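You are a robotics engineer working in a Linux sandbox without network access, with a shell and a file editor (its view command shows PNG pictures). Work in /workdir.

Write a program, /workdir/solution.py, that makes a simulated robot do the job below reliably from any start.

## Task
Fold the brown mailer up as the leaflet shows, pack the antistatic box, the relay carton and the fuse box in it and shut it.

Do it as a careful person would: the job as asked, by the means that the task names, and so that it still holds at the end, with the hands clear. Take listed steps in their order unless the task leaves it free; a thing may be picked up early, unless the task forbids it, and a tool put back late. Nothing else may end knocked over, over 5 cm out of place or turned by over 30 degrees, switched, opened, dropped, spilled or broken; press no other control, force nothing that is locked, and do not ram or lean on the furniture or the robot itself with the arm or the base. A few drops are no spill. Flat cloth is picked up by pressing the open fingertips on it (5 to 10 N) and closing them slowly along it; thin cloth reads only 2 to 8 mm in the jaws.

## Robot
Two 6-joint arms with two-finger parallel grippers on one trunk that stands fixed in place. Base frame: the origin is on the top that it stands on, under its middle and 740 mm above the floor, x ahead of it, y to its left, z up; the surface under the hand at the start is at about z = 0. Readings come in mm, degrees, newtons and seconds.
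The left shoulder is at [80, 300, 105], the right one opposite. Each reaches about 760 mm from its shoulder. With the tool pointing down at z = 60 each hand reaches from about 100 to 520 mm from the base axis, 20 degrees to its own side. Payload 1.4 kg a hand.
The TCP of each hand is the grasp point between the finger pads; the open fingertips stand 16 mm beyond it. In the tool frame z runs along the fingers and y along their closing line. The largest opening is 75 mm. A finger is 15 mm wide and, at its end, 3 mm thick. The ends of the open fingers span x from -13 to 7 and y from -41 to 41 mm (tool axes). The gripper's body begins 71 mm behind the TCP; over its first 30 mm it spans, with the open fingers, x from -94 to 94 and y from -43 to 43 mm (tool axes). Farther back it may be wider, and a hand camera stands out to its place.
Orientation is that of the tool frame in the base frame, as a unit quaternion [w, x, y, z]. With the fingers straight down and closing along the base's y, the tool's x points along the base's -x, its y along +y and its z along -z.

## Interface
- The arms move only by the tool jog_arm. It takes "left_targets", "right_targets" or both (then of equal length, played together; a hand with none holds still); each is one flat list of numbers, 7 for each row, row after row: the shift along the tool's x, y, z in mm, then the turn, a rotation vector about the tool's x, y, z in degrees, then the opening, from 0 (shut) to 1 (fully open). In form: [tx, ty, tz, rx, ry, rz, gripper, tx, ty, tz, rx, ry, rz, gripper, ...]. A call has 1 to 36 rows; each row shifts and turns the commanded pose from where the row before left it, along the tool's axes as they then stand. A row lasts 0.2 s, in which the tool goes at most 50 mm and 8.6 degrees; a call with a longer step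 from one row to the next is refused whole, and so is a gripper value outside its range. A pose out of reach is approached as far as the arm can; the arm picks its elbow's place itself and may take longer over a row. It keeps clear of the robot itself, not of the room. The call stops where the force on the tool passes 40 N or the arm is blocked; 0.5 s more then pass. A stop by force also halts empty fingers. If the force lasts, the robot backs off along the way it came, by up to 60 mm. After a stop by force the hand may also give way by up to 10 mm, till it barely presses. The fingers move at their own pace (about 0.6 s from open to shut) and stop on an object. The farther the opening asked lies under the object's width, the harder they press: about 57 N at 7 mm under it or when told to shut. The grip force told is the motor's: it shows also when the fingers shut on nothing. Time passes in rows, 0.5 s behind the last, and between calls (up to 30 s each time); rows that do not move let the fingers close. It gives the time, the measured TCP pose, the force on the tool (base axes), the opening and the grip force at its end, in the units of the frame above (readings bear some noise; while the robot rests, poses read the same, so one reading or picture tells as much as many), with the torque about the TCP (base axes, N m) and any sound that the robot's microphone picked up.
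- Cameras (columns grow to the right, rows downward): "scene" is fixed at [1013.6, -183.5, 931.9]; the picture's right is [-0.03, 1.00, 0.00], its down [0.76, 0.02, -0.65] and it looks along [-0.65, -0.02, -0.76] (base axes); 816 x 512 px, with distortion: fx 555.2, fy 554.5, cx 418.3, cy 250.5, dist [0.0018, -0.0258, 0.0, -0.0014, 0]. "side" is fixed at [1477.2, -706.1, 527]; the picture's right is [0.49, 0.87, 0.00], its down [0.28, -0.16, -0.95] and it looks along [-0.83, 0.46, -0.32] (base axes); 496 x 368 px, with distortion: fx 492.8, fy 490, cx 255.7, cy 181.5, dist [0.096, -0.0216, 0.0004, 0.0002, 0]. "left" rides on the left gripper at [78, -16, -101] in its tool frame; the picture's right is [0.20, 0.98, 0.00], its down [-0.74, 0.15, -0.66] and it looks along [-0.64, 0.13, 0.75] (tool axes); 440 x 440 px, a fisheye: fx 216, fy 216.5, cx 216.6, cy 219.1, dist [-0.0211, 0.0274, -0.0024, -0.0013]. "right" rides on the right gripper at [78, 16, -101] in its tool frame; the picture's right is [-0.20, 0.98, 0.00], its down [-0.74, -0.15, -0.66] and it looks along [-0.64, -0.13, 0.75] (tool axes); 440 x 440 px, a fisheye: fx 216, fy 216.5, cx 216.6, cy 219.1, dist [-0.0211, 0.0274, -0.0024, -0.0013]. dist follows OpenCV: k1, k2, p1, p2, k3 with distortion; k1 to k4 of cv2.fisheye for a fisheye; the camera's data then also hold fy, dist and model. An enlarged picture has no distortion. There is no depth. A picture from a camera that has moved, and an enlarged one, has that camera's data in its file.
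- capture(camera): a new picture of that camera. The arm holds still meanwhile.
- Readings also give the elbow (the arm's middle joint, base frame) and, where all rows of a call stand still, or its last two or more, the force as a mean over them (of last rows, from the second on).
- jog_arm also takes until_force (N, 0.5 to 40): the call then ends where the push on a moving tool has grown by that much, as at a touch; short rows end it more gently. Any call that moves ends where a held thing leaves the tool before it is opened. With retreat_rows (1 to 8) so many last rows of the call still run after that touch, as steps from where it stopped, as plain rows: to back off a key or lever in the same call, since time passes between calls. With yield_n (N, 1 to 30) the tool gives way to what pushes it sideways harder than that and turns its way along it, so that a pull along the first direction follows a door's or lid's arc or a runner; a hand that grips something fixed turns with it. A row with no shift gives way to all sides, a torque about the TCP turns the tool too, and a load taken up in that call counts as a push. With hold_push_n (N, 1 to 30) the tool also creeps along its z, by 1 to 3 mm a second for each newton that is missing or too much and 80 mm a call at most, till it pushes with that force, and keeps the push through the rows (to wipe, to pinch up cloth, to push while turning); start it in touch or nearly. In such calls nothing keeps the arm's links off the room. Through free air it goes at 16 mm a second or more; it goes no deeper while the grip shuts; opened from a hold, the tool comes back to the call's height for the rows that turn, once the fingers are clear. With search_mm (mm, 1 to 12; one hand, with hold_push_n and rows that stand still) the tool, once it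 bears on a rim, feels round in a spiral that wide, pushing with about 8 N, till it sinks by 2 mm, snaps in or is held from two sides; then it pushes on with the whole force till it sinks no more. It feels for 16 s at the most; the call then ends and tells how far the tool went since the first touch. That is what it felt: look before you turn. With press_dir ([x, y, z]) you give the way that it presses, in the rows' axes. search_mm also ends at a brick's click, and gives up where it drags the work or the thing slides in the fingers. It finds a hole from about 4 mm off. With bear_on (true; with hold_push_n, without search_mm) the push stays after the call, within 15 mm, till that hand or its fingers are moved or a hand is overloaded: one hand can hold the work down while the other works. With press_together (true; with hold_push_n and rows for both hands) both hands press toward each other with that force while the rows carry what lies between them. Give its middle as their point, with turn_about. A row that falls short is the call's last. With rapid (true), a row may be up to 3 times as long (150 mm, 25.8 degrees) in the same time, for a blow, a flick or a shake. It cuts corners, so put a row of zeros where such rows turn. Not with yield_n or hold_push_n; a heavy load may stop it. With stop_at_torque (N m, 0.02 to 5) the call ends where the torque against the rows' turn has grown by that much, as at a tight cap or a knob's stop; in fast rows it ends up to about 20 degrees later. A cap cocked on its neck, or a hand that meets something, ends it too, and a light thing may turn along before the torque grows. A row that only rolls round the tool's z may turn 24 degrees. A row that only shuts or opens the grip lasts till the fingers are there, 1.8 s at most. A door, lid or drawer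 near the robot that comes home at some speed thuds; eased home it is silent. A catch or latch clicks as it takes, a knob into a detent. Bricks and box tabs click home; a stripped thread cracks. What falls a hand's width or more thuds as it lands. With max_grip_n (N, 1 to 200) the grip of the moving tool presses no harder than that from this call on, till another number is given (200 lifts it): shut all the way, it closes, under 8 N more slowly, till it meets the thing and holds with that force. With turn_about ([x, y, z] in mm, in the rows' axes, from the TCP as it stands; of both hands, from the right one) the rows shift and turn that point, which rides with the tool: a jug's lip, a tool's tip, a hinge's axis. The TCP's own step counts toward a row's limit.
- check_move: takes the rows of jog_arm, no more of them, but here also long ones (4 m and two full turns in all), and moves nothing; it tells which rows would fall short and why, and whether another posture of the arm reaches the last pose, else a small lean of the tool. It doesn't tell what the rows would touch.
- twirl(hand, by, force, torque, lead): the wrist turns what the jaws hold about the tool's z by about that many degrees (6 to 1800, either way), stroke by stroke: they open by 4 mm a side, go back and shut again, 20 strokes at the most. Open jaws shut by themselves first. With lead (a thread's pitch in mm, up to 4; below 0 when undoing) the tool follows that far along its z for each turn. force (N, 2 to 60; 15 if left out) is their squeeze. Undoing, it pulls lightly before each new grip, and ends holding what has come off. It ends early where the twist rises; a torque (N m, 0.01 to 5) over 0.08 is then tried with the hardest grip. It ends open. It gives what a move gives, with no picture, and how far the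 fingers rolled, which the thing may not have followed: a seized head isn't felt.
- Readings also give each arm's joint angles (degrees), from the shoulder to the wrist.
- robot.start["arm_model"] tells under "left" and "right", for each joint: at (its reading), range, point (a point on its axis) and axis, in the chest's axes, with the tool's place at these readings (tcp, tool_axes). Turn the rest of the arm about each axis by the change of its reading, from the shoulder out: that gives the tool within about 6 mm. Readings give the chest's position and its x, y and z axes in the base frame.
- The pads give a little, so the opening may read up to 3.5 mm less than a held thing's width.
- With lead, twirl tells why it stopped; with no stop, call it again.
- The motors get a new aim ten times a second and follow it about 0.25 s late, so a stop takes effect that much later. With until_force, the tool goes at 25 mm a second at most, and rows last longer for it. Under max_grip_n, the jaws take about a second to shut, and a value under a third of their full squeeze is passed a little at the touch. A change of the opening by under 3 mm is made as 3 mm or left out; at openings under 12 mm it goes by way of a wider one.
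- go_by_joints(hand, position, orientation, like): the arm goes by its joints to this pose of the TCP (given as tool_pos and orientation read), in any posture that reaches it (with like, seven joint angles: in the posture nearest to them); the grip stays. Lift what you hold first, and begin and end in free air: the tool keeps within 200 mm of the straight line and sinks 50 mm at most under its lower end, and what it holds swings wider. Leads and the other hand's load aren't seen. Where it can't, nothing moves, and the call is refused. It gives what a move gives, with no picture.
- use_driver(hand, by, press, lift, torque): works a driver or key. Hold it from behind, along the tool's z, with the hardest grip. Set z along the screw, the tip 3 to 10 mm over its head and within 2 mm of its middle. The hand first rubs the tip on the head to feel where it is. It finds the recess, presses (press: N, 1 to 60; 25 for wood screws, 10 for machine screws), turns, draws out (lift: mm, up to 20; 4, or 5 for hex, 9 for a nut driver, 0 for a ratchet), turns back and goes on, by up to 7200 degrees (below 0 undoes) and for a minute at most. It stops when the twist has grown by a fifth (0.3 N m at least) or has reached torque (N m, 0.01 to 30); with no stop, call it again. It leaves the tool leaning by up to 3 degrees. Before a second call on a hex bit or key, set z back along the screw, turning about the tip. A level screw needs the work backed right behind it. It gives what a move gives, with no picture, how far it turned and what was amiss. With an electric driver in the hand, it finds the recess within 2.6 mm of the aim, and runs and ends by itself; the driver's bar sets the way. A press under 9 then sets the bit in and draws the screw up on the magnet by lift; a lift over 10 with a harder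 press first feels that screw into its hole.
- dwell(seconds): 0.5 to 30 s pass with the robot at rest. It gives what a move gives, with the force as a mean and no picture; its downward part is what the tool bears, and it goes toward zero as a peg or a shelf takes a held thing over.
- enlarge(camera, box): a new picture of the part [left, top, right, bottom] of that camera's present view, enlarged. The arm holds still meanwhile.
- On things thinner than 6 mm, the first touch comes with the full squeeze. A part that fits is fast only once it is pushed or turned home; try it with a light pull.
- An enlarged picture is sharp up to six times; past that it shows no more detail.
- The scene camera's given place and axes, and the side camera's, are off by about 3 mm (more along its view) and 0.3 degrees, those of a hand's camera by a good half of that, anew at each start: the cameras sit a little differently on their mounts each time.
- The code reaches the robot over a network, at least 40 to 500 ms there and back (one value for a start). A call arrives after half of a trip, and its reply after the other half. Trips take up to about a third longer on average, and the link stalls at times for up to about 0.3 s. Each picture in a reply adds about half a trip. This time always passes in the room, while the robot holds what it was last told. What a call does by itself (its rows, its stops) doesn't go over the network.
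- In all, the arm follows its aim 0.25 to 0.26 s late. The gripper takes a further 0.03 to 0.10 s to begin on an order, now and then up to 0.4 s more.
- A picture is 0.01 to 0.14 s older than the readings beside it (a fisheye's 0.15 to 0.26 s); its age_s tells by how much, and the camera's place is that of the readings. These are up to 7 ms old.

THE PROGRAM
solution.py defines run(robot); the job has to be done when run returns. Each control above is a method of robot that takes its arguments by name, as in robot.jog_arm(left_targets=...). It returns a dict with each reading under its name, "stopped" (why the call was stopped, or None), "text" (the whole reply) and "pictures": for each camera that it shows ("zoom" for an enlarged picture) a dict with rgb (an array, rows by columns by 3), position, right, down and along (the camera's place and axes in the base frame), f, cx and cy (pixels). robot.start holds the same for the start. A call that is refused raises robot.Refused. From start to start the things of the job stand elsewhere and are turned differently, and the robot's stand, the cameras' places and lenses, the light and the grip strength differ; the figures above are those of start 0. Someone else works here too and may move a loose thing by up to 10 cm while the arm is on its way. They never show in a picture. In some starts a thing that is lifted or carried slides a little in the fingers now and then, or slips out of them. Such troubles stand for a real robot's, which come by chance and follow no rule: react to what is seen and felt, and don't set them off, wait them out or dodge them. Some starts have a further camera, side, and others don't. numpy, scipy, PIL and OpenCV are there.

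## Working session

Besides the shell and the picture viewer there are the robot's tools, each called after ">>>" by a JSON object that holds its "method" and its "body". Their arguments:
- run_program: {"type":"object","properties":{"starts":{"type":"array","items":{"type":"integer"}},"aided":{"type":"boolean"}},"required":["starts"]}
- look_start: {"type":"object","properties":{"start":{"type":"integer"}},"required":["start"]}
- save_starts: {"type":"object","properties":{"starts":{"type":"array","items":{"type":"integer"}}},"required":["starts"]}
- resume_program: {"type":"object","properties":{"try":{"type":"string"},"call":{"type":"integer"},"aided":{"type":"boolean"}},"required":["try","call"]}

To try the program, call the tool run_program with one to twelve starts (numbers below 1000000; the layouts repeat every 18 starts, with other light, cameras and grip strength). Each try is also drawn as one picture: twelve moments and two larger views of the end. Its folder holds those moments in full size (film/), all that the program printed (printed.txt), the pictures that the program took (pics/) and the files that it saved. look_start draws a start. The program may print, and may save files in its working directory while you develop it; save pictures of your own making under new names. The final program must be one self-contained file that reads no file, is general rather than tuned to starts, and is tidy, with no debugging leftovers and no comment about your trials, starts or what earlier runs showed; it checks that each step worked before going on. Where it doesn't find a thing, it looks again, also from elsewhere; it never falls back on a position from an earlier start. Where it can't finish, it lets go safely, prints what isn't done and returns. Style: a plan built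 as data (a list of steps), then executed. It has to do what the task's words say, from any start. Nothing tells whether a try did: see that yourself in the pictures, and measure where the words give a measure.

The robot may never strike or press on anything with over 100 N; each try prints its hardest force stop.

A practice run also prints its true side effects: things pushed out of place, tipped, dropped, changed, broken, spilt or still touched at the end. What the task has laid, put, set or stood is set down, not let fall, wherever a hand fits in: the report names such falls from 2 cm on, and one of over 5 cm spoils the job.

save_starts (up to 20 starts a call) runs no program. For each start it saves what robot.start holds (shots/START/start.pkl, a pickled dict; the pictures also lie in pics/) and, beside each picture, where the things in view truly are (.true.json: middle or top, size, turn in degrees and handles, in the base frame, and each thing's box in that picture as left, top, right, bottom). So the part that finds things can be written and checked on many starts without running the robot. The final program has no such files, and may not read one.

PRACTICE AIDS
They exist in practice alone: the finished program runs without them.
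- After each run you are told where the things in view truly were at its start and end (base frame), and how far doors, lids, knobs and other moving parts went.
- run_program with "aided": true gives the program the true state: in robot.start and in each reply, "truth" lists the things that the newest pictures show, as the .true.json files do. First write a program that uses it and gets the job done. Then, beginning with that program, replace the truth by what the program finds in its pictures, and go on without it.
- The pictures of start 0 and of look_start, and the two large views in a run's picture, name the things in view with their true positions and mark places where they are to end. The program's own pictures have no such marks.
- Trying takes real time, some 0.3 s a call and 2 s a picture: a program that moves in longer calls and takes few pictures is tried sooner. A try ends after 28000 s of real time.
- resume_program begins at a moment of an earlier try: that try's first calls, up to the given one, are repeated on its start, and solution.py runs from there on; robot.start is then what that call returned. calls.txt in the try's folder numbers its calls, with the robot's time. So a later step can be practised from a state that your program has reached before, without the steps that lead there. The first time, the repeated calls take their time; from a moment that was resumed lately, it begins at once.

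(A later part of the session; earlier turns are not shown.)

```bash
cd /workdir; ls; ls src dev; wc -l src/*; cat solution.py
```

```text
dev
out
pics
runs
shots
solution.py
src
start0
dev:
__pycache__
build.py
cal1.py
cal2.py
cam.py
core.py
dp.py
dry.py
ed.py
flat.py
geo0.py
gt.py
id1.py
kin.py
lab.py
model.py
montage.py
o.sh
ops.py
rig.py
s1.py
s2.py
s3.py
sh.sh
sim.py
slim.py
src_062
src_065
src_066
src_067
states.pkl
steps.py
t1.py
t10.py
t11.py
t2.py
t20.py
t21.py
t22.py
t23.py
t24.py
t25.py
t26.py
t3.py
t30.py
t31.py
t32.py
t4.py
t40.py
t41.py
t42.py
t5.py
t50.py
t6.py
t7.py
t8.py
t9.py
tap.py
vs.py
z.sh

src:
__pycache__
core.py
fold.py
hand.py
head.txt
job.py
plan.py
shape.py
sight.py
track.py
      0 src/__pycache__
    311 src/core.py
    345 src/fold.py
     85 src/hand.py
      6 src/head.txt
    471 src/job.py
     99 src/plan.py
     88 src/shape.py
    284 src/sight.py
    214 src/track.py
   1903 total
import sys; sys.path.insert(0,'/workdir/dev')
import tap
from tap import *
def run(robot):
    jog=robot.jog_arm
    class R:
        start,Refused=robot.start,robot.Refused
        def __getattr__(s,n): return getattr(robot,n)
        def jog_arm(s,**kw):
            r=jog(**kw)
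            if 'out of reach' in r['text']:
                print({k:np.round(v,2).tolist() for k,v in kw.items()}); print(r['text'].split('truth')[0][:1500])
            return r
    def after(j):
        for a in j.rig.arm.values(): D=inv(a.command)@a.measured; print('drift',D[:3,3],rotvec(D[:3,:3]),a.trim)
    go(R(),aid=False,resume='067',last=3,after=after)wc: src/__pycache__: Is a directory
```

```bash
cd /workdir; cat src/core.py
```

```text
import re
from functools import partial
import numpy as np, cv2
from scipy.spatial.transform import Rotation
from scipy.optimize import least_squares
from scipy.ndimage import gaussian_filter1d

HANDS = ("left", "right")
UP = np.array([0.0, 0.0, 1.0])
TIP = np.array([1.5, 0.0, 16.0])             # end of the shut fingers, tool axes
JOINTS = [0, 1, 3, 4, 5, 6]                  # the readings that belong to real joints
STIFFNESS = np.array([80, 80, 80, 10, 10, 10.0])       # N m / rad
STICTION = np.array([0.16, 0.17, 0.25, 0.24, 0.22, 0.18])   # degrees that a joint trails
MARGIN = np.array([[2, 56, 2, 2, 9, 2.0], [2, 2, 2, 2, 9, 2.0]])     # degrees kept from the joints' ends
TRUNK = [(0 * UP, 70 * UP, 55), (0 * UP, 700 * UP, 25)]


def sin(a): return np.sin(np.radians(a))
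def cos(a): return np.cos(np.radians(a))
def unit(v): return np.asarray(v, float) / np.linalg.norm(v)
def wrap(a): return (a + 180) % 360 - 180
def rot(v): return cv2.Rodrigues(np.radians(np.asarray(v, float)))[0]
def rotvec(R): return np.degrees(Rotation.from_matrix(R).as_rotvec())
def apply(T, P): return np.asarray(P, float) @ T[:3, :3].T + T[:3, 3]
def inv(T): return pose(-T[:3, :3].T @ T[:3, 3], T[:3, :3].T)
def place(x, y, yaw): return pose((x, y, 0), rot([0, 0, yaw]))
def bearing(v): return np.degrees(np.arctan2(v[1], v[0]))
def heading(T): return bearing(T[:3, 0])


def pose(p=(0, 0, 0), R=None):
    T = np.eye(4)
    T[:3, 3] = p
    if R is not None:
        T[:3, :3] = R
    return T


def blend(A, B, s):
    turn = rotvec(A[:3, :3].T @ B[:3, :3])
    return pose(A[:3, 3] + s * (B[:3, 3] - A[:3, 3]), A[:3, :3] @ rot(s * turn))


def axes(z, x):
    z = unit(z)
    x = unit(np.asarray(x, float) - np.dot(x, z) * z)
    return np.c_[x, np.cross(z, x), z]


def lean(toward, tilt, camera):
    """Tool axes: fingers down, camera at azimuth `camera`, then the wrist tilted to azimuth `toward`."""
    return rot(np.array([-sin(toward), cos(toward), 0]) * tilt) @ axes(-UP, (cos(camera), sin(camera), 0))


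def at(p, R, tip=TIP):
    """The tool pose with axes R that puts the tool's point `tip` at p."""
    return pose(np.asarray(p, float) - R @ tip, R)


def to_segment(points, a, b):
    """Distances of points from the segment a-b."""
    share = np.clip((points - a) @ (b - a) / ((b - a) @ (b - a) + 1e-9), 0, 1)
    return np.linalg.norm(points - a - share[..., None] * (b - a), axis=-1)


class Failed(Exception):
    """A step did not work."""


class Way:
    """A point of a path: true tool pose, opening (mm), and a force to be put on the point `tip`."""

    def __init__(self, T=None, grip=None, force=None, tip=TIP, straight=True):
        self.T, self.grip, self.force, self.tip, self.straight = T, grip, force, tip, straight


class Arm:
    def __init__(self, name, model, reading):
        self.name = name
        self.zero = np.array(model["at"])[JOINTS]
        self.limits = np.array(model["range"], float)[JOINTS]
        self.points = np.array(model["point"])[JOINTS] + [0, 0, 105]
        self.axes = np.array([unit(a) for a in np.array(model["axis"])[JOINTS]])
        u, _, v = np.linalg.svd(np.array(model["tool_axes"]).T)
        self.tool = pose(np.array(model["tcp"]) + [0, 0, 105], u @ v)
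        self.offset = np.zeros(6)            # true joint angles less the readings
        self.trim = np.zeros(6)
        self.read(reading)
        self.grip = min(75.0, self.opening)
        self.restart()
        self.adrift = False

    def read(self, r):
        w, x, y, z = r[self.name + "_orientation"]
        self.measured = pose(r[self.name + "_tool_pos"], Rotation.from_quat([x, y, z, w]).as_matrix())
        self.q = np.array(r[self.name + "_joint angles"])[JOINTS]
        self.opening = r[self.name + "_opening"]
        self.squeeze = r[self.name + "_finger_force"]

    def restart(self):
        """The robot has dropped its aim and goes on from where it stands."""
        self.command, self.adrift = self.measured, True
        self.goal, self.bend, self.drag = self.q + self.offset, np.zeros(6), np.zeros(6)

    def recover(self):
        """At rest in free air: after a stop, learn from where the arm stands what the robot now aims at."""
        if self.adrift:
            self.command = self.fk(self.q + self.drag) @ inv(self.fk(self.q)) @ self.measured
            self.trim, self.adrift = np.zeros(6), False

    def correct(self, offset):
        self.goal, self.offset = self.goal - self.offset + offset, offset

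    def chain(self, q):
        R, t, points, turn_axes = np.eye(3), np.zeros(3), [], []
        for p, a, angle in zip(self.points, self.axes, q - self.zero):
            points.append(R @ p + t)
            turn_axes.append(R @ a)
            Q = rot(a * angle)
            t, R = t + R @ (p - Q @ p), R @ Q
        return pose(t, R) @ self.tool, np.array(points), np.array(turn_axes)

    def fk(self, q):
        return self.chain(q)[0]

    def ik(self, T, q=None, tip=TIP):
        """True joint angles for pose T; at a joint's end the tip's place goes before the tool's turn."""
        low, high = self.limits[:, 0] + self.offset + MARGIN[0], self.limits[:, 1] + self.offset - MARGIN[1]
        q = np.clip(self.goal if q is None else q, low, high)
        for _ in range(60):
            F, P, A = self.chain(q)
            x = apply(F, tip)
            error = np.r_[apply(T, tip) - x, 40 * np.radians(rotvec(T[:3, :3] @ F[:3, :3].T))]
            J = np.vstack([np.cross(A, x - P).T, 40 * A.T])
            for _ in range(2):
                step = np.degrees(np.linalg.solve(J.T @ J + 4 * np.eye(6), J.T @ error))
                held = ((q <= low) & (step < 0)) | ((q >= high) & (step > 0))
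                if not held.any():
                    break
                J[:, held] = 0
            q = np.clip(q + step * min(1, 20 / (np.abs(step).max() + 1e-9)), low, high)
            if np.abs(step).max() < 0.005:
                break
        return q

    def links(self, q):
        """The arm as capsules (end, end, radius): foot, upper arm, then forearm, wrist and gripper."""
        T, P, A = self.chain(q)
        side = 18 if self.name == "right" else -18
        gripper = [((-44, 0, -95), (-44, 0, -150), 33), ((-78, -48, -78), (-78, 48, -78), 20), ((-10, -48, -78), (-10, 48, -78), 20),
                   ((86, side, -110), (-15, 0, -135), 18), ((86, side, -102), (86, side, -116), 22)]
        return [(P[0] * (1, 1, 0), P[0] * (1, 1, 0) + 110 * UP, 52), (P[1], P[2], 36), (P[2], P[3], 42),
                (P[4] - 55 * A[4], P[4] + 35 * A[4], 36)] + [(apply(T, a), apply(T, b), r) for a, b, r in gripper]

    def clearance(self, q):
        """How far (mm) wrist and gripper keep from the arm's own foot and upper arm and from the trunk."""
        links = self.links(q)
        points = np.array([(a, (a + b) / 2, b) for a, b, _ in links[3:]])
        radii = np.array([[r] for _, _, r in links[3:]])
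        return min((to_segment(points, a, b) - radii - r).min() for a, b, r in links[:2] + TRUNK)

    def miss(self, q, T):
        """How far joint angles q leave the tool from pose T, in millimetres and degrees together."""
        D = inv(T) @ self.fk(q)
        return np.linalg.norm(apply(D, TIP) - TIP) + np.linalg.norm(rotvec(D[:3, :3]))

    def posture(self, T, tip=TIP):
        """Joint angles for pose T, found without regard to where the arm is."""
        turn, sense = bearing(T[:3, 3] - self.points[0]), self.axes[0, 2]
        camera = T[:3, 0] - T[2, 0] * (T[:3, 2] - UP) / (T[2, 2] - 1 - 1e-6)
        return self.ik(T, np.array([sense * turn, 15, 70, 60, 90, sense * wrap(180 + turn - bearing(camera))]), tip)

    def solve(self, T, clear=22):
        """Joint angles that reach T clear of the robot itself; None if there are none."""
        q = self.posture(T)
        return q if self.miss(q, T) < 1.5 and self.clearance(q) > clear else None

    def true(self):
        return self.fk(self.q + self.offset) @ inv(self.fk(self.q)) @ self.measured

    def tip(self, tip=TIP):
        return apply(self.true(), tip)

    def yielding(self, q, force, tip):
        """How far the soft joints give when the point `tip` presses with `force`."""
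        if force is None:
            return np.zeros(6)
        T, P, A = self.chain(q)
        return np.degrees(np.cross(A, apply(T, tip) - P) @ np.asarray(force, float) / 1000 / STIFFNESS)

    def pull(self, gain, limit):
        """Trim the aim by a share of what the joints lag."""
        self.trim = np.clip(self.trim + gain * (self.goal - self.offset - self.q), -limit, limit)

    def aim(self):
        """What the arm was last told: true joint angles, their give under the force wanted, and the opening."""
        return self.goal, self.bend, self.grip

    def leg(self, aim, way):
        """The stretch from `aim` to `way`: a function of 0..1 that gives aims."""
        first, start, grip = aim
        knots, end = [first], start
        if way.T is not None and way.straight:
            shift, A = pose(way.tip), self.fk(first)
            count = int(max(np.linalg.norm(way.T[:3, 3] - A[:3, 3]) / 25, np.linalg.norm(rotvec(A[:3, :3].T @ way.T[:3, :3])) / 12)) + 1
            for i in range(1, count + 1):
                knots.append(self.ik(blend(A @ shift, way.T @ shift, i / count) @ inv(shift), knots[-1], way.tip))
        elif way.T is not None:
            last = min((self.ik(way.T, first, way.tip), self.posture(way.T, way.tip)), key=lambda q: self.miss(q, way.T))
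            heights = [apply(self.fk(q), TIP)[2] for q in (first, last)]
            for s in np.linspace(0, 1, 7)[1:]:
                q = first + s * (last - first)
                sag = np.interp(s, (0, 1), heights) - apply(self.fk(q), TIP)[2]
                knots.append(self.ik(pose(sag * UP) @ self.fk(q), q) if sag > 1 else q)
        if way.T is not None or way.force is not None:
            end = self.yielding(knots[-1], way.force, way.tip)
        places, grip = np.linspace(0, 1, len(knots)), grip if way.grip is None else way.grip
        return lambda s: (np.array([np.interp(s, places, joint) for joint in np.transpose(knots)]), start + s * (end - start), grip)

    def row(self, q, bend, grip):
        """The jog row that takes the arm on to the true joint angles q, allowing for give and friction."""
        self.drag = np.clip(self.drag + 0.5 * (q - self.goal), -STICTION, STICTION)
        self.goal, self.bend, self.grip = q, bend, grip
        target = q + bend + self.drag + self.trim - self.offset
        target = self.fk(np.clip(target, self.limits[:, 0] + 0.5, self.limits[:, 1] - 0.5))
        step = inv(self.command) @ target
        step = blend(np.eye(4), step, 1 / max(1, np.linalg.norm(step[:3, 3]) / 49, np.linalg.norm(rotvec(step[:3, :3])) / 8.5))
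        self.command = self.command @ step
        return [*step[:3, 3], *rotvec(step[:3, :3]), grip / 75]


class Rig:
    """Moves the two arms through true poses."""

    def __init__(self, robot):
        self.robot, self.heard = robot, ""
        self.arm = {h: Arm(h, robot.start["arm_model"][h], robot.start) for h in HANDS}

    def move(self, speed=200, turn=36, still=0, squeeze=None, **paths):
        """Lead each named hand along its list of Ways, both in step, then wait `still` rows.

        The move is taken up again where card has sprung out of the fingers, and more gently where a press was too hard."""
        aims = self.aims(paths, speed, turn, still)
        for _ in range(6):
            stopped, aims = self.play(aims, squeeze)
            if not stopped:
                return
            hard = [h for h in HANDS if re.search(rf"\({h} hand\): the (force|arm was blocked)", stopped) and np.abs(aims[h][0][1]).max() > 2.5]
            if not hard and "left the tool" not in stopped:
                break
            for h, arm in self.arm.items():
                rest = [(q, bend * (0.75 if h in hard else 1), grip) for q, bend, grip in aims[h]]
                q, bend, grip = rest[0]
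                aims[h] = [(arm.goal + s * (q - arm.goal), s * bend, grip) for s in (0.2, 0.4, 0.6, 0.8)] + rest
        raise Failed("the arm stopped: " + stopped)

    def aims(self, paths, speed, turn, still):
        """For each hand, its aims at every row of the move."""
        aims, marks = {h: [self.arm[h].aim()] for h in paths}, np.linspace(0, 1, 25)
        for i in range(max(map(len, paths.values()))):
            legs = {h: self.arm[h].leg(aims[h][-1], path[i] if i < len(path) else Way()) for h, path in paths.items()}
            time = np.full(24, 1e-3)
            for h, leg in legs.items():
                angles = [sum(leg(s)[:2]) for s in marks]
                poses = [self.arm[h].fk(q) for q in angles]
                steps = [inv(A) @ B for A, B in zip(poses, poses[1:])]
                time = np.max([time, [np.linalg.norm(D[:3, 3]) / speed for D in steps],
                               [np.linalg.norm(rotvec(D[:3, :3])) / turn for D in steps],
                               np.abs(np.diff(angles, axis=0)).max(1) / 70], axis=0)
            time = np.r_[0, np.cumsum(time)]
            for s in np.interp(np.linspace(0, time[-1], int(np.ceil(time[-1] / 0.19)) + 1)[1:], time, marks):
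                for h, leg in legs.items():
                    aims[h].append(leg(s))
        return {h: each[1:] + each[-1:] * still for h, each in aims.items()}

    def play(self, aims, squeeze):
        """Send the aims as rows. Returns why the robot stopped, if it did, and both hands' aims from there on."""
        count = max(map(len, aims.values()))
        for first in range(0, count, 36):
            before = {h: (self.arm[h].command, *self.arm[h].aim()) for h in aims}
            options = {h + "_targets": [float(x) for aim in each[first:first + 36] for x in self.arm[h].row(*aim)] for h, each in aims.items()}
            if squeeze is not None:
                options["max_grip_n"] = squeeze
            try:
                reply = self.robot.jog_arm(**options)
            except self.robot.Refused as refusal:
                for h, state in before.items():
                    self.arm[h].command, self.arm[h].goal, self.arm[h].bend, self.arm[h].grip = state
                raise Failed(f"the move was refused: {refusal}")
            for arm in self.arm.values():
                arm.read(reply)
            self.heard += reply["text"].partition("heard:")[2].partition("\n")[0]
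            short = [h for h in HANDS if re.search(h + r" hand out of reach.*short by [1-9]", reply["text"])]
            if reply["stopped"] or short:
                row = re.search(r"row (\d+)", reply["stopped"] or "")
                done = min(first + (int(row[1]) - 1 if row else 0), count - 1)
                rest = {h: aims.get(h, [arm.aim()] * count)[done:] for h, arm in self.arm.items()}
                for h in HANDS if reply["stopped"] else short:
                    self.arm[h].restart()
                return reply["stopped"] or "out of reach", rest
        return None, {}

    def settle(self, *hands, within=1.2):
        """In free air: trim the aim until the hands stand where they should."""
        for _ in range(3):
            off = [h for h in hands if np.linalg.norm(self.arm[h].tip() - apply(self.arm[h].fk(self.arm[h].goal), TIP)) > within]
            if not off:
                return
            for h in off:
                self.arm[h].pull(0.8, 1)
            self.move(still=1, **{h: [Way()] for h in off})
```

>>> {"method": "resume_program", "body": {"try": "067_start49", "call": 107, "aided": true}}

```text
start 49: the program ran to its end; ended at 178 s after 16 calls; force stops 0; side effects: none; picture: runs/068_start49/film.png
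truly, at the start (base frame, mm): brown mailer middle [255.0, 81.0, 2.0], turned 139.0 degrees; antistatic box middle [314.0, -328.0, 9.0], turned -46.0 degrees; brown mailer inside top [253.0, 78.0, 3.0], turned 139.0 degrees; relay carton middle [568.0, -166.0, 9.0], turned -147.0 degrees; fuse box middle [408.0, -397.0, 9.0], turned -17.0 degrees; brown mailer front wall middle [321.0, 156.0, 2.0], turned to 0.0 degrees (shut 90.0, open 0.0); brown mailer right front ear middle [219.0, 244.0, 2.0], turned to 0.0 degrees (shut 90.0, open 0.0); brown mailer left front ear middle [422.0, 67.0, 2.0], turned to 0.0 degrees (shut 90.0, open 0.0); brown mailer left lid wing middle [216.0, -151.0, 2.0], turned to 0.0 degrees (shut 90.0, open 0.0); brown mailer left inner wall middle [418.0, -62.0, 2.0], turned to 0.0 degrees (shut 90.0, open 0.0); brown mailer left back ear middle [292.0, -83.0, 2.0], turned to 0.0 degrees (shut 90.0, open 0.0); brown mailer left wall top middle [391.0, -38.0, 2.0], turned to 0.0 degrees (shut 90.0, open 0.0); brown mailer right outer wall middle [148.0, 174.0, 2.0], turned to 0.0 degrees (shut 90.0, open 0.0); brown mailer left outer wall middle [363.0, -13.0, 2.0], turned to 0.0 degrees (shut 90.0, open 0.0); brown mailer right wall top middle [120.0, 199.0, 2.0], turned to 0.0 degrees (shut 90.0, open 0.0); brown mailer right inner wall middle [92.0, 223.0, 2.0], turned to 0.0 degrees (shut 90.0, open 0.0)
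truly, at the end (base frame, mm): brown mailer middle [382.0, -62.0, 2.0], turned 99.0 degrees; antistatic box middle [279.0, -546.0, 9.0], turned -12.0 degrees; brown mailer inside top [378.0, -62.0, 3.0], turned 99.0 degrees; relay carton middle [199.0, -461.0, 9.0], turned 76.0 degrees; fuse box middle [408.0, -397.0, 9.0], turned -17.0 degrees; brown mailer left inner wall middle [415.0, -276.0, 2.0], turned to 0.1 degrees (shut 90.0, open 0.0); brown mailer right inner wall middle [349.0, 153.0, 2.0], turned to -0.0 degrees (shut 90.0, open 0.0); brown mailer left wall top middle [409.0, -239.0, 2.0], turned to 0.2 degrees (shut 90.0, open 0.0); brown mailer right wall top middle [354.0, 116.0, 2.0], turned to 0.5 degrees (shut 90.0, open 0.0); brown mailer left outer wall middle [403.0, -202.0, 2.0], turned to -0.0 degrees (shut 90.0, open 0.0); brown mailer right outer wall middle [360.0, 79.0, 2.0], turned to 0.0 degrees (shut 90.0, open 0.0); brown mailer left front ear middle [500.0, -180.0, 2.0], turned to 0.1 degrees (shut 90.0, open 0.0); brown mailer right front ear middle [459.0, 87.0, 2.0], turned to 0.2 degrees (shut 90.0, open 0.0); brown mailer left back ear middle [304.0, -210.0, 2.0], turned to 0.2 degrees (shut 90.0, open 0.0); brown mailer right back ear middle [263.0, 57.0, 2.0], turned to 0.2 degrees (shut 90.0, open 0.0); brown mailer front wall middle [481.0, -46.0, 2.0], turned to 0.1 degrees (shut 90.0, open 0.0)
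truly, parts that move: brown mailer front wall turns from 90 (shut) to 0 (open) degrees: 0 at the start, -0.1 to 0.1 on the way, 0.1 at the end; brown mailer right front ear turns from 90 (shut) to 0 (open) degrees: 0 at the start, 0 to 0.2 on the way, 0.2 at the end; brown mailer left front ear turns from 90 (shut) to 0 (open) degrees: 0 at the start, 0 to 0.1 on the way, 0.1 at the end; brown mailer left lid wing turns from 90 (shut) to 0 (open) degrees: 0 at the start, 0 to 0.1 on the way, 0.1 at the end; brown mailer left inner wall turns from 90 (shut) to 0 (open) degrees: 0 at the start, 0 to 0.1 on the way, 0.1 at the end; brown mailer left back ear turns from 90 (shut) to 0 (open) degrees: 0 at the start, 0 to 0.2 on the way, 0.2 at the end; brown mailer left wall top turns from 90 (shut) to 0 (open) degrees: 0 at the start, -0.1 to 0.2 on the way, 0.2 at the end; brown mailer right outer wall turns from 90 (shut) to 0 (open) degrees: 0 at the start, 0 to 0.1 on the way, 0 at the end
```

```bash
cd /workdir; cat src/hand.py src/fold.py
```

```text
from track import *


# ---------------------------------------------------------------- a hand at the mailer

EDGE = np.array([7.0, 0.0, 16.0])            # the corner of the fingertips on the camera's side


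def finger(side, opening, x=1.5):
    """The tip of one finger, in tool axes."""
    return np.array([x, side * (opening / 2 + 1.5), 16.0])


def between(x, keys):
    """Interpolate a table {x: values}."""
    return [np.interp(x, list(keys), column) for column in zip(*keys.values())]


class Hand:
    """A hand whose poses are given in the mailer's frame as for the left hand; the right hand mirrors them."""

    def __init__(self, job, name):
        self.job, self.rig, self.name, self.arm = job, job.rig, name, job.rig.arm[name]
        self.sign = 1 if name == "left" else -1
        self.side = "+" if name == "left" else "-"

    def world(self):
        return self.job.M @ np.diag([self.sign, 1, 1, 1.0])

    def way(self, T, grip=None, force=None, tip=TIP, straight=True):
        flip = np.array([1, self.sign, 1, 1.0])
        return Way(self.world() @ T * flip, grip, None if force is None else self.world()[:3, :3] @ force, tip * flip[:3], straight)

    def to(self, p, R, grip=None, force=None, tip=TIP, straight=True):
        return self.way(at(p, R, tip), grip, force, tip, straight)

    def local(self, T):
        return np.linalg.inv(self.world()) @ T * [1, self.sign, 1, 1.0]

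    def tip(self, tip=TIP):
        return apply(self.local(self.arm.true()), tip)

    def lag(self):
        """How far the fingertips stand from their goal."""
        return self.tip() - apply(self.local(self.arm.fk(self.arm.goal)), TIP)

    def go(self, *ways, **options):
        self.rig.move(**{self.name: ways}, **options)

    def reach(self, *ways, within=1.5, **options):
        """Go through free air and come to stand exactly."""
        self.go(*ways, still=1, **options)
        self.rig.settle(self.name, within=within)

    def follow(self, way, gain):
        """Go to `way` against whatever holds the hand back."""
        self.go(way, speed=50, still=1)
        self.arm.pull(gain, 9)

    def grip(self, opening, squeeze=None, rows=4):
        self.go(Way(grip=opening), still=rows, squeeze=squeeze)
        return self.arm.opening

    def hold(self, p, R, force, opening, tip=TIP):
        """Press the mailer down at p with the fingertips."""
        p = np.array(p, float)
        self.reach(self.to([*p[:2], 115], R, opening, None, tip, False), self.to(p + 10 * UP, R, tip=tip), within=2)
        self.go(self.to(p, R, tip=tip), self.to(p, R, None, -force * UP, tip), speed=70, still=1)

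    def ease(self):
        """Stop pressing and stay there."""
        self.arm.trim = np.zeros(6)
        self.go(Way(self.arm.true()), speed=100)

    def lift(self, height=115, opening=None):
        """Ease off, open the fingers if asked to, and rise straight up."""
        T = self.arm.true()
        self.ease()
        if opening:
            self.grip(opening, 200, 3)
        self.go(Way(pose(max(height - self.arm.tip()[2], 0) * UP) @ T), speed=140)

    def home(self, farther=0):
        """The pose from which the hand's camera looks at the mailer."""
        return self.to([205 + farther, -25, 170 + farther / 2], lean(0, 45, 90), 75, straight=False)
from hand import *


# ---------------------------------------------------------------- folding
# A crease keeps a little over half of the angle that it was bent to, so every panel is bent well past its place.

LEANING = -15        # the lid's angle while its flaps are creased: leaning back, the wings swing clear of the side walls


def pry(hand, edge, out, width, camera, angle):
    """Raise a flat flap: one fingertip pins it at its crease, the other takes its edge, and the hand tips over.

    Both fingertips are first pressed down alike; from the pose that this gives, the whole press is moved to the pinning one."""
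    edge, out, camera = (np.array([*v, 0.0]) for v in (edge, out, camera))
    R = axes(-UP, camera)
    side = -np.sign(R[:, 1] @ out)

    def pinning(p, turn, opening, **options):
        return hand.way(at(p, rot(np.cross(out, UP) * turn) @ R, finger(side, opening)), **options)

    pin, wide, press = edge - (width - 0.5) * out + 3 * UP, min(75, width + 9), -20 * UP
    hand.go(pinning(pin + 100 * UP, -2, wide, grip=wide, straight=False))
    for tries_left in (2, 1, 0):
        hand.reach(pinning(pin + 9 * UP, -2, wide, grip=wide))
        hand.go(pinning(pin, -2, wide), pinning(pin, -2, wide, force=press), speed=50, still=1)
        level = hand.local(hand.arm.true())
        hand.go(hand.way(level, force=press, tip=finger(side, width - 6)), still=1)
        hand.job.note("pry down", hand)
        landed, opening = hand.tip(finger(side, hand.arm.opening)), hand.grip(width - 16, 11, 6)
        hand.job.note("pry shut", hand)
        amiss = opening + 3 - width          # how far from its place the pinning fingertip stands
        if abs(amiss) < 2.7 or not tries_left:
            break
        dragged = hand.tip(finger(side, hand.grip(min(opening + 4, 75)))) - landed
        pin += out * (dragged @ out + np.clip(amiss, -5, 3))
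        hand.lift(12)
    R, tip = level[:3, :3], finger(side, opening)
    pin = hand.tip(tip)
    for turn in (12, angle + 2):
        hand.go(pinning(pin, turn, opening, force=0.9 * press, tip=tip), speed=60, turn=30)
        hand.job.note(f"pry {turn}", hand)
    hand.go(pinning(pin, angle + 2, opening, grip=min(opening + 4, 75), force=0.2 * press, tip=tip), still=1)
    hand.grip(75, 200, 3)
    pin[2] = 3
    hand.go(pinning(pin + 7 * UP, angle, opening), pinning(pin + 47 * UP - 7 * out, angle, opening),
            pinning(pin + 107 * UP - 7 * out, 0, opening), speed=120)


def raise_back(hand, holder, angles):
    """Pinch the raised wing, roll lid and back wall over the base, and bend the lid back on the return."""
    def pinch(wing, back=0, lid=0, x=140, gap=0):
        return frame("wing+", {"back": back, "lid": lid, "wing+": wing}) @ pose((x, 200, 1.5 + gap), axes((-1, 0, 0), (0, -1, 0)))

    first, wing = angles["back"], angles["wing" + hand.side]
    holder.hold((170, -10, 3), lean(0, 35, 90), 19, 0)
    if first < 20:
        R = pinch(52)[:3, :3]
        edge = apply(frame("wing+", {"wing+": wing}), (155.4, 200, 1.5)) + 10 * R[:, 1] * np.sign(R[2, 1])
        scoop = lambda depth: pose(edge + (depth - 16) * R[:, 2], R)
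        hand.reach(hand.way(pose(70 * UP) @ scoop(-20), 38, straight=False), hand.way(scoop(-12)))
        hand.go(hand.way(scoop(17)), speed=50)
        hand.go(hand.way(pinch(40, x=154, gap=10)), hand.way(pinch(55, x=154, gap=15)), hand.way(pinch(55, gap=8)), hand.way(pinch(55)), speed=40)
    else:
        hand.reach(hand.way(pinch(wing, first, angles["lid"], 215), 55, straight=False), hand.way(pinch(wing, first, angles["lid"])))
    if hand.grip(0, 200, 5) < 1:
        raise Failed("the wing is not in the fingers")
    hand.job.note("pinch", hand)
    rolled = lambda back, **options: hand.way(pinch(np.interp(back, (15, 90, 150, 170), (55, 5, -15, -25)), back), **options)
    for backs in ((15, 30, 45), (60, 75, 90), (105, 120, 135), (150, 160, 170)):
        if backs[-1] > first:
            hand.go(*[rolled(back) for back in backs if back > first], speed=80, turn=30)
            hand.job.note(f"roll {backs[-1]}", hand)
    for force in (18, 22, 25, 28, 28):
        hand.go(rolled(170, force=-force * UP), speed=60, still=8)
        hand.job.note("press", hand)
        if hand.tip()[2] < 32:
            break
    hand.go(rolled(165), Way(pose(110 * UP) @ rolled(170).T), speed=80)
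    for back, lid, angle in ((120, 10, -5), (100, 0, 0), (90, -20, 15), (90, -40, 25), (90, -60, 40), (85, -30, 20)):
        hand.go(hand.way(pinch(angle, back, lid)), speed=80, turn=30)
        hand.job.note(f"back {back} {lid}", hand)
    hand.grip(38, rows=3)
    hand.go(Way(hand.arm.true() @ pose((0, 0, -70))))
    holder.lift()


def raise_front(hand, holder):
    """Slip the fingertips under the front wall's edge and push it over along its arc."""
    def on_wall(angle, radius, inward=0.0, onward=0.0, up=0, **options):
        share = np.clip((angle - 30) / 60, 0, 1)
        out, on = np.array([0, -cos(angle), sin(angle)]), np.array([0, sin(angle), cos(angle)])
        R = lean(-30 + 30 * share, 45 - 10 * share, -5 + 5 * share)
        return hand.to(np.array([28, -66.6, 1.5 + up]) + radius * out, R, force=onward * on - inward * out, **options)

    def where():
        _, y, z = hand.tip() - (0, -66.6, 1.5)
        return np.degrees(np.arctan2(z, -y)), np.hypot(y, z)

    holder.hold((45, 27, 3), lean(0, 32, 0), 19, 30)
    hand.reach(on_wall(0, 86, up=90, grip=0, straight=False), on_wall(0, 86, up=1))
    hand.go(on_wall(1, 68), on_wall(1, 66, 4, 1), speed=40, still=1)
    angle, extra = 0, 1.5
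    for _ in range(20):
        before, (angle, radius) = angle, where()
        aim, extra = 12 + 1.1 * angle, np.clip(extra + 0.2 * (8 - angle + before), 0, 7)
        if aim > 145:
            hand.go(on_wall(152, 55, 3, 20), speed=50, still=12)
            hand.job.note("press", hand)
            break
        radius = max(55, min(radius, 68) - 3 * (aim > 45))
        hand.go(on_wall(aim, radius, 4 * np.clip((70 - aim) / 30, 0, 1), 1.5 + 0.03 * aim + extra), speed=50)
        hand.job.note(f"front {aim:.0f}", hand)
    hand.go(*[on_wall(a, 55) for a in (140, 110, 80) if a < angle + 15], on_wall(70, 115), speed=80)
    holder.lift()


def fold_ear(hand, wall, wall_angle, first, last):
    """Sweep an ear from angle `first` round into the box, and on to angle `last`."""
    ear, end = wall + " ear+", 1 if wall == "back" else -1
    keys = ({-20: (-3, 62, 44, 28), 45: (-5, 58, 60, 31), 135: (-8, 56, 65, 32)} if wall == "back" else
            {-60: (0, 15, 110, 36), 0: (0, 25, 120, 36), 135: (15, 35, 135, 34)})
    grips = {-38: (60, 20), -20: (54, 17), 0: (48, 14), 20: (46, 8), 35: (46, 5)} if wall == "back" else {0: (46, 5)}

    def behind(angle, out=0, off=0, push=0.0, up=0, **options):
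        (toward, tilt, camera, height), (radius, gap) = between(angle, keys), between(angle, grips)
        F = frame(ear, {wall: wall_angle, ear: angle})
        p = apply(F, (105 + radius + out, end * (66.6 + height), -gap - off)) + up * UP
        return hand.to(p, lean(toward, tilt, camera), force=push * F[:3, 2], **options)

    if wall == "back" and first < 40:
        hand.go(behind(max(first, -15), 48, -15, up=60, grip=0, straight=False), behind(first, 34, -9), behind(first, 6, 11), speed=120)
    else:
        hand.go(behind(first, 0, 12, up=80 - 35 * (wall == "back"), grip=0, straight=False), behind(first, 0, 12), speed=120)
    hand.go(behind(first), speed=60)
    for angles in ((-30, -20, -10, 0), (20, 35, 50), (70, 90, 110), (130, 150, last)):
        ways = [behind(a, push=1.5) for a in angles if a > first]
        if ways:
            hand.go(*ways, speed=60)
            hand.job.note(f"{wall} ear {angles[-1]}", hand)
    hand.go(behind(145), behind(120), behind(90), behind(65, 0, 3), behind(55, 29, 7, up=15), speed=100)
    hand.lift()


def hold_front(hand, angle):
    """Pinch the front wall, stand it upright and press on it. Left to lean, it would let a side wall pass upright."""
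    def pinch(angle, back=0, **options):
        T = frame("front", {"front": angle}) @ at((65, -109, 1.5), axes((-sin(30), cos(30), 0), (1, 0, 0)))
        return hand.way(T @ pose((0, 0, -back)), **options)

    angle = max(angle, 78)
    hand.reach(pinch(angle, 70, grip=56, straight=False), pinch(angle, 32))
    hand.reach(pinch(angle), speed=80)
    if hand.grip(0, 200, 5) < 1:
        raise Failed("the front wall is not in the fingers")
    hand.job.note("wall pinch", hand)
    hand.go(pinch(angle, force=-5 * UP), pinch(89.5, force=-8 * UP), pinch(89.5, force=-16 * UP), speed=50, still=1)
    hand.job.note("wall held", hand)


def at_side(hand, x, z, tilt, opening=0, force=(0, 0), **options):
    """A way that puts the outer fingertip at (x, z) of the side wall's middle."""
    return hand.to((x, -6, z), lean(0, tilt, 90), opening, np.array([force[0], 0, force[1]]), finger(-1, opening), **options)


def round_side(hand, angle, radius, tilt, opening=0):
    return at_side(hand, 108 + radius * cos(angle), 1.5 + radius * sin(angle), tilt, opening, (-sin(angle), cos(angle)))


def raise_side(hand, overhangs):
    """Slip the fingertips under the end of a side panel, which is pried up or overhangs the table, and stand it up."""
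    low = -14 if overhangs else 4
    hand.reach(at_side(hand, 266, 70, 44, straight=False), at_side(hand, 260 + 6 * overhangs, low + 3, 44), within=1.2)
    hand.go(at_side(hand, 250, low, 44), at_side(hand, 241, low, 45, force=(-1, -1)), at_side(hand, 231, 16, 55, force=(-1, 0)),
            at_side(hand, 217, 22, 58, force=(-1, 0)), speed=40)
    hand.job.note("in", hand)
    for angle, tilt in ((18, 58), (28, 66), (40, 72), (55, 70), (75, 64), (95, 58)):
        x, _, z = hand.tip()
        hand.go(round_side(hand, angle, max(106, np.hypot(x - 108, z) - 5), tilt), speed=70)
        hand.job.note(f"raise {angle}", hand)
    hand.go(at_side(hand, 135, 105, 62), at_side(hand, 195, 90, 70), at_side(hand, 225, 130, 55), speed=120)


def roll_side(hand):
    """Take the side panel between the fingers and roll its inner wall over, pressing close to the wall's top so that this bends first."""
    hand.go(at_side(hand, 235, 95, 70, 32, straight=False), at_side(hand, 190, 62, 72, 32), speed=140, still=2)
    hand.go(*[round_side(hand, angle, 86, tilt, 32) for angle, tilt in ((52, 72), (70, 68), (86, 65), (100, 62))], speed=60, still=1)
    hand.job.note("again", hand)
    where = lambda: hand.tip(finger(-1, 32))[0]
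    x = np.clip(where() - 3, 88, 100)
    hand.go(at_side(hand, x + 3, 86, 62, 32, (-3, -2)), at_side(hand, x - 3, 81, 47, 32, (-4, -5)), speed=50)
    hand.job.note("over 81", hand)
    for ease in (0, 1, 2):
        for step, z, tilt, inward, down in ((-4, 76, 40, 2.5, 7), (-1, 69, 34, 1, 8), (0, 58, 27, 0.7, 9), (-6, 45, 14, 1, 7)):
            x = np.clip(where() + step, 72, 96)
            hand.go(at_side(hand, x, z, tilt, 32, (ease - inward, -down)), speed=50)
            hand.job.note(f"over {z}", hand)
        if hand.lag()[2] < 12:
            break
        hand.go(at_side(hand, x + 9, 80, 40, 32), speed=50, still=2)
    else:
        hand.go(at_side(hand, 135, 105, 55, 32), at_side(hand, 225, 130, 55, 32), speed=80)
        raise Failed("the inner wall doesn't go down")
    x = np.clip(where() + 8, 80, 90)
    hand.go(*[at_side(hand, x + step, z, tilt, 32, (-3, -5)) for step, z, tilt in ((0, 32, 5), (0, 24, 0), (2, 18, -6))], speed=40)
    hand.job.note("in", hand)


def lock_side(hand):
    """Pinch the double wall and draw it down over the slots, then press on its top until the tabs click."""
    if hand.grip(0, 200, 4) < 5:
        raise Failed("the double wall is not in the fingers")
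    hand.go(at_side(hand, 104, 26, 0), speed=40)
    for attempt in range(3):
        hand.job.note("shut", hand)
        if hand.arm.opening < 9.6:
            break
        hand.grip(0 if attempt % 2 else max(0.8, hand.arm.opening - 9), 200, 3)
    width = hand.arm.opening
    for less in (1.5, 2.0, 2.6):
        hand.grip(max(width - less, 0))
        if hand.arm.squeeze < 24:
            break
    opening, squeeze = hand.arm.grip, min(hand.arm.squeeze, 22)
    hand.go(at_side(hand, 104 - opening / 2, hand.tip()[2] - 2, 0, opening, (0, -squeeze)),
            at_side(hand, 104 - opening / 2, 12, 0, opening, (0, -1.25 * squeeze)), speed=25, still=2)
    hand.job.note("down", hand)
    middle = hand.tip()[0]
    hand.ease()
    hand.go(hand.to((middle, -6, 14), lean(0, 0, 90), 24), still=3)
    hand.go(hand.to((middle - 3, -6, 100), lean(0, 0, 90)))
    hand.grip(0, rows=2)
    top = lambda z, force: hand.to((middle - 0.5, -6, z), lean(0, 0, 90), force=-force * UP)
    hand.reach(top(80, 0))
    for force in (22, 30):
        if hand.rig.heard.count("click") < 2:
            hand.go(top(71, 0 if force < 30 else 22), top(71, force), speed=40, still=3)
            hand.job.note("top", hand)
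    hand.lift()


def crease_tuck(hand, lid):
    """Pinch the tuck flap at its end and bend it forward; its spring is what will hold the lid shut."""
    def pinch(angle, lid=LEANING, x=68, **options):
        return hand.way(frame("tuck", {"back": 89, "lid": lid, "tuck": angle}) @ at((x, 298, 1.5), axes((-1, 0, 0), (0, -1, 0))), **options)

    first = hand.job.angles["tuck"]
    hand.reach(pinch(first, lid, 160, grip=55, straight=False), pinch(first, lid), within=2)
    hand.grip(0, 200, 5)
    hand.job.note("pinch", hand)
    if lid > -8:
        hand.go(*[pinch(first, angle) for angle in (*np.arange(lid - 15, -30, -15), -35, LEANING)], speed=100)
    for angle in (30, 60, 90, 115):
        if angle > first:
            hand.go(pinch(max(angle - 15, first)), pinch(angle), speed=100)
            hand.job.note(f"tuck {angle}", hand)
    hand.go(pinch(100), pinch(85), pinch(70), pinch(60, LEANING if lid < -8 else 0), speed=100)
    hand.grip(30, rows=3)
    hand.go(Way(hand.arm.true() @ pose((0, 0, -70))))


def start_wing(hand, lid):
    """Pinch a wing from above and start its crease; merely pushed, a flat wing would take the lid along."""
    def pinch(angle, lid=LEANING, up=0, **options):
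        T = frame("wing+", {"back": 89, "lid": lid, "wing+": angle}) @ at((136, 220, 1.5), axes((-cos(72), -sin(72), 0), (-1, 0, 0)))
        return hand.way(T @ pose((0, 0, -up)), **options)

    first = hand.job.angles["wing" + hand.side]
    hand.reach(pinch(first, lid, 50, grip=40, straight=False), pinch(first, lid), within=2)
    hand.grip(0, 200, 5)
    hand.job.note("pinch", hand)
    hand.go(pinch(first, LEANING if lid < -8 else -35), pinch(25), pinch(48), pinch(70), speed=80, still=1)
    hand.job.note("start", hand)
    hand.go(pinch(52), pinch(35), speed=80)
    hand.grip(24, rows=3)
    hand.go(pinch(35, up=50))


def crease_wing(hand, lid):
    """Sweep a wing on with one finger while the other passes behind the lid, then pinch the two together."""
    first = hand.job.angles["wing" + hand.side]
    if first < 25 or lid > -6:
        start_wing(hand, lid)
        first, lid = 33, LEANING
    F, R = frame("lid", {"back": 89, "lid": lid + 2}), axes((-cos(20), -sin(20), 0), (0, -1, 0))
    tip = finger(np.sign(R[2, 1]), 66)

    def behind(angle, gap=3, radius=45, push=0, up=0, **options):
        normal = np.array([-sin(angle), 0, cos(angle)])
        p = np.array([97 + radius * cos(angle), 190 + up, 1.5 + radius * sin(angle)]) - gap * normal
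        return hand.way(F @ at(p, R, tip), 66, F[:3, :3] @ normal * push, tip, **options)

    hand.go(behind(15, 20, 115, up=40, straight=False), behind(first - 10, 20, 75), behind(first, 12), still=1)
    for angles in ((35, 45), (60, 75), (90, 105), (120, 135)):
        ways = [behind(a, push=2) for a in angles if a > first]
        if ways:
            hand.go(*ways, speed=60)
            hand.job.note(f"wing {angles[-1]}", hand)
    hand.go(behind(135))
    hand.grip(9, 200, 5)
    hand.job.note("pinch", hand)
    hand.grip(66, rows=3)
    hand.go(behind(110), behind(90, 10), behind(70, 20, 60), behind(30, 20, 85), speed=100)


def shut_lid(hand, holder, first, spring):
    """Span the corner of lid and tuck flap with the fingers, squeeze it sharp, swing it into the box and press the lid home."""
    def corner(lid, tuck, out=0, wider=0, down=0.0, onward=0.0):
        F = frame("lid", {"back": 89, "lid": lid})
        a, b = apply(F, (5, 233.5, 0)), apply(frame("tuck", {"back": 89, "lid": lid, "tuck": tuck}), (5, 300.5, 0))
        inward, side = unit(np.cross((1, 0, 0), b - a)), np.array([1.0, 0, 0])
        inward *= np.sign(inward @ ((a + b) / 2 - apply(F, (5, 263.5, 1.5))))
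        R = axes(inward * cos(60) - side * sin(60), inward * sin(60) + side * cos(60))
        return hand.to((a + b) / 2 - out * inward, R, min(75, np.linalg.norm(b - a) + wider), onward * F[:3, 2] - down * UP, EDGE)

    above = corner(first, spring, 15, 20)
    hand.reach(Way(pose(hand.world()[:3, :3] @ (125, 0, 65)) @ above.T, 75, straight=False), Way(pose(45 * UP) @ above.T), above, within=2)
    for lid in (first, *[a for a in (-5, 8, 20) if a > first]):
        hand.go(corner(lid, spring, -2, 10, onward=1.2 * (lid > first)), speed=50)
    hand.job.note("lid", hand)
    for tuck, down, wider in ((spring, 0, 0), (72, 2, 0), (87, 3, 0), (102, 3.5, -2), (117, 4, -4), (120, 4, -7)):
        hand.follow(corner(17, tuck, 0, wider, down, 0.6), 0.7)
        hand.job.note(f"fold {tuck}", hand)
    for lid in (26, 35, 43, 52, 61, 70):
        hand.follow(corner(lid, 120, 0, -9, min(3, (70 - lid) / 7), 0.6), 0.4)
        hand.job.note(f"lid {lid}", hand)
        if lid == 43:        # from here on a wing would meet the holding fingers
            T = holder.arm.true()
            holder.go(Way(T), Way(pose(holder.world()[:3, :3] @ (60, 0, 35)) @ T), speed=120)
    start, level = hand.local(hand.arm.fk(hand.arm.goal)), pose(R=lean(0, 55, 0))
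    rear = lambda opening: finger(np.sign(start[1, 1]), opening - 3, 7)
    p = apply(start, rear(hand.arm.grip))
    for opening, share in ((38, 0.3), (52, 0.6), (70, 1)):
        hand.follow(hand.to(p, blend(start, level, share)[:3, :3], opening, -0.5 * UP, rear(opening)), 0.3)
        hand.job.note(f"open {opening}", hand)
    for z in (90, 80, 71):
        hand.follow(hand.to([*p[:2], z], level[:3, :3], 70, -2 * UP, rear(70)), 0.6)
        hand.job.note(f"down {z}", hand)
    hand.go(hand.to([*p[:2], 70], level[:3, :3], 70, -10 * UP, rear(70)), still=3)
    hand.lift(150)


def press_lid(hand):
    """Press the lid home, when its tuck flap is in the box."""
    hand.hold((5, -45, 72), lean(0, 40, 90), 12, 0)
    hand.lift(150)
```

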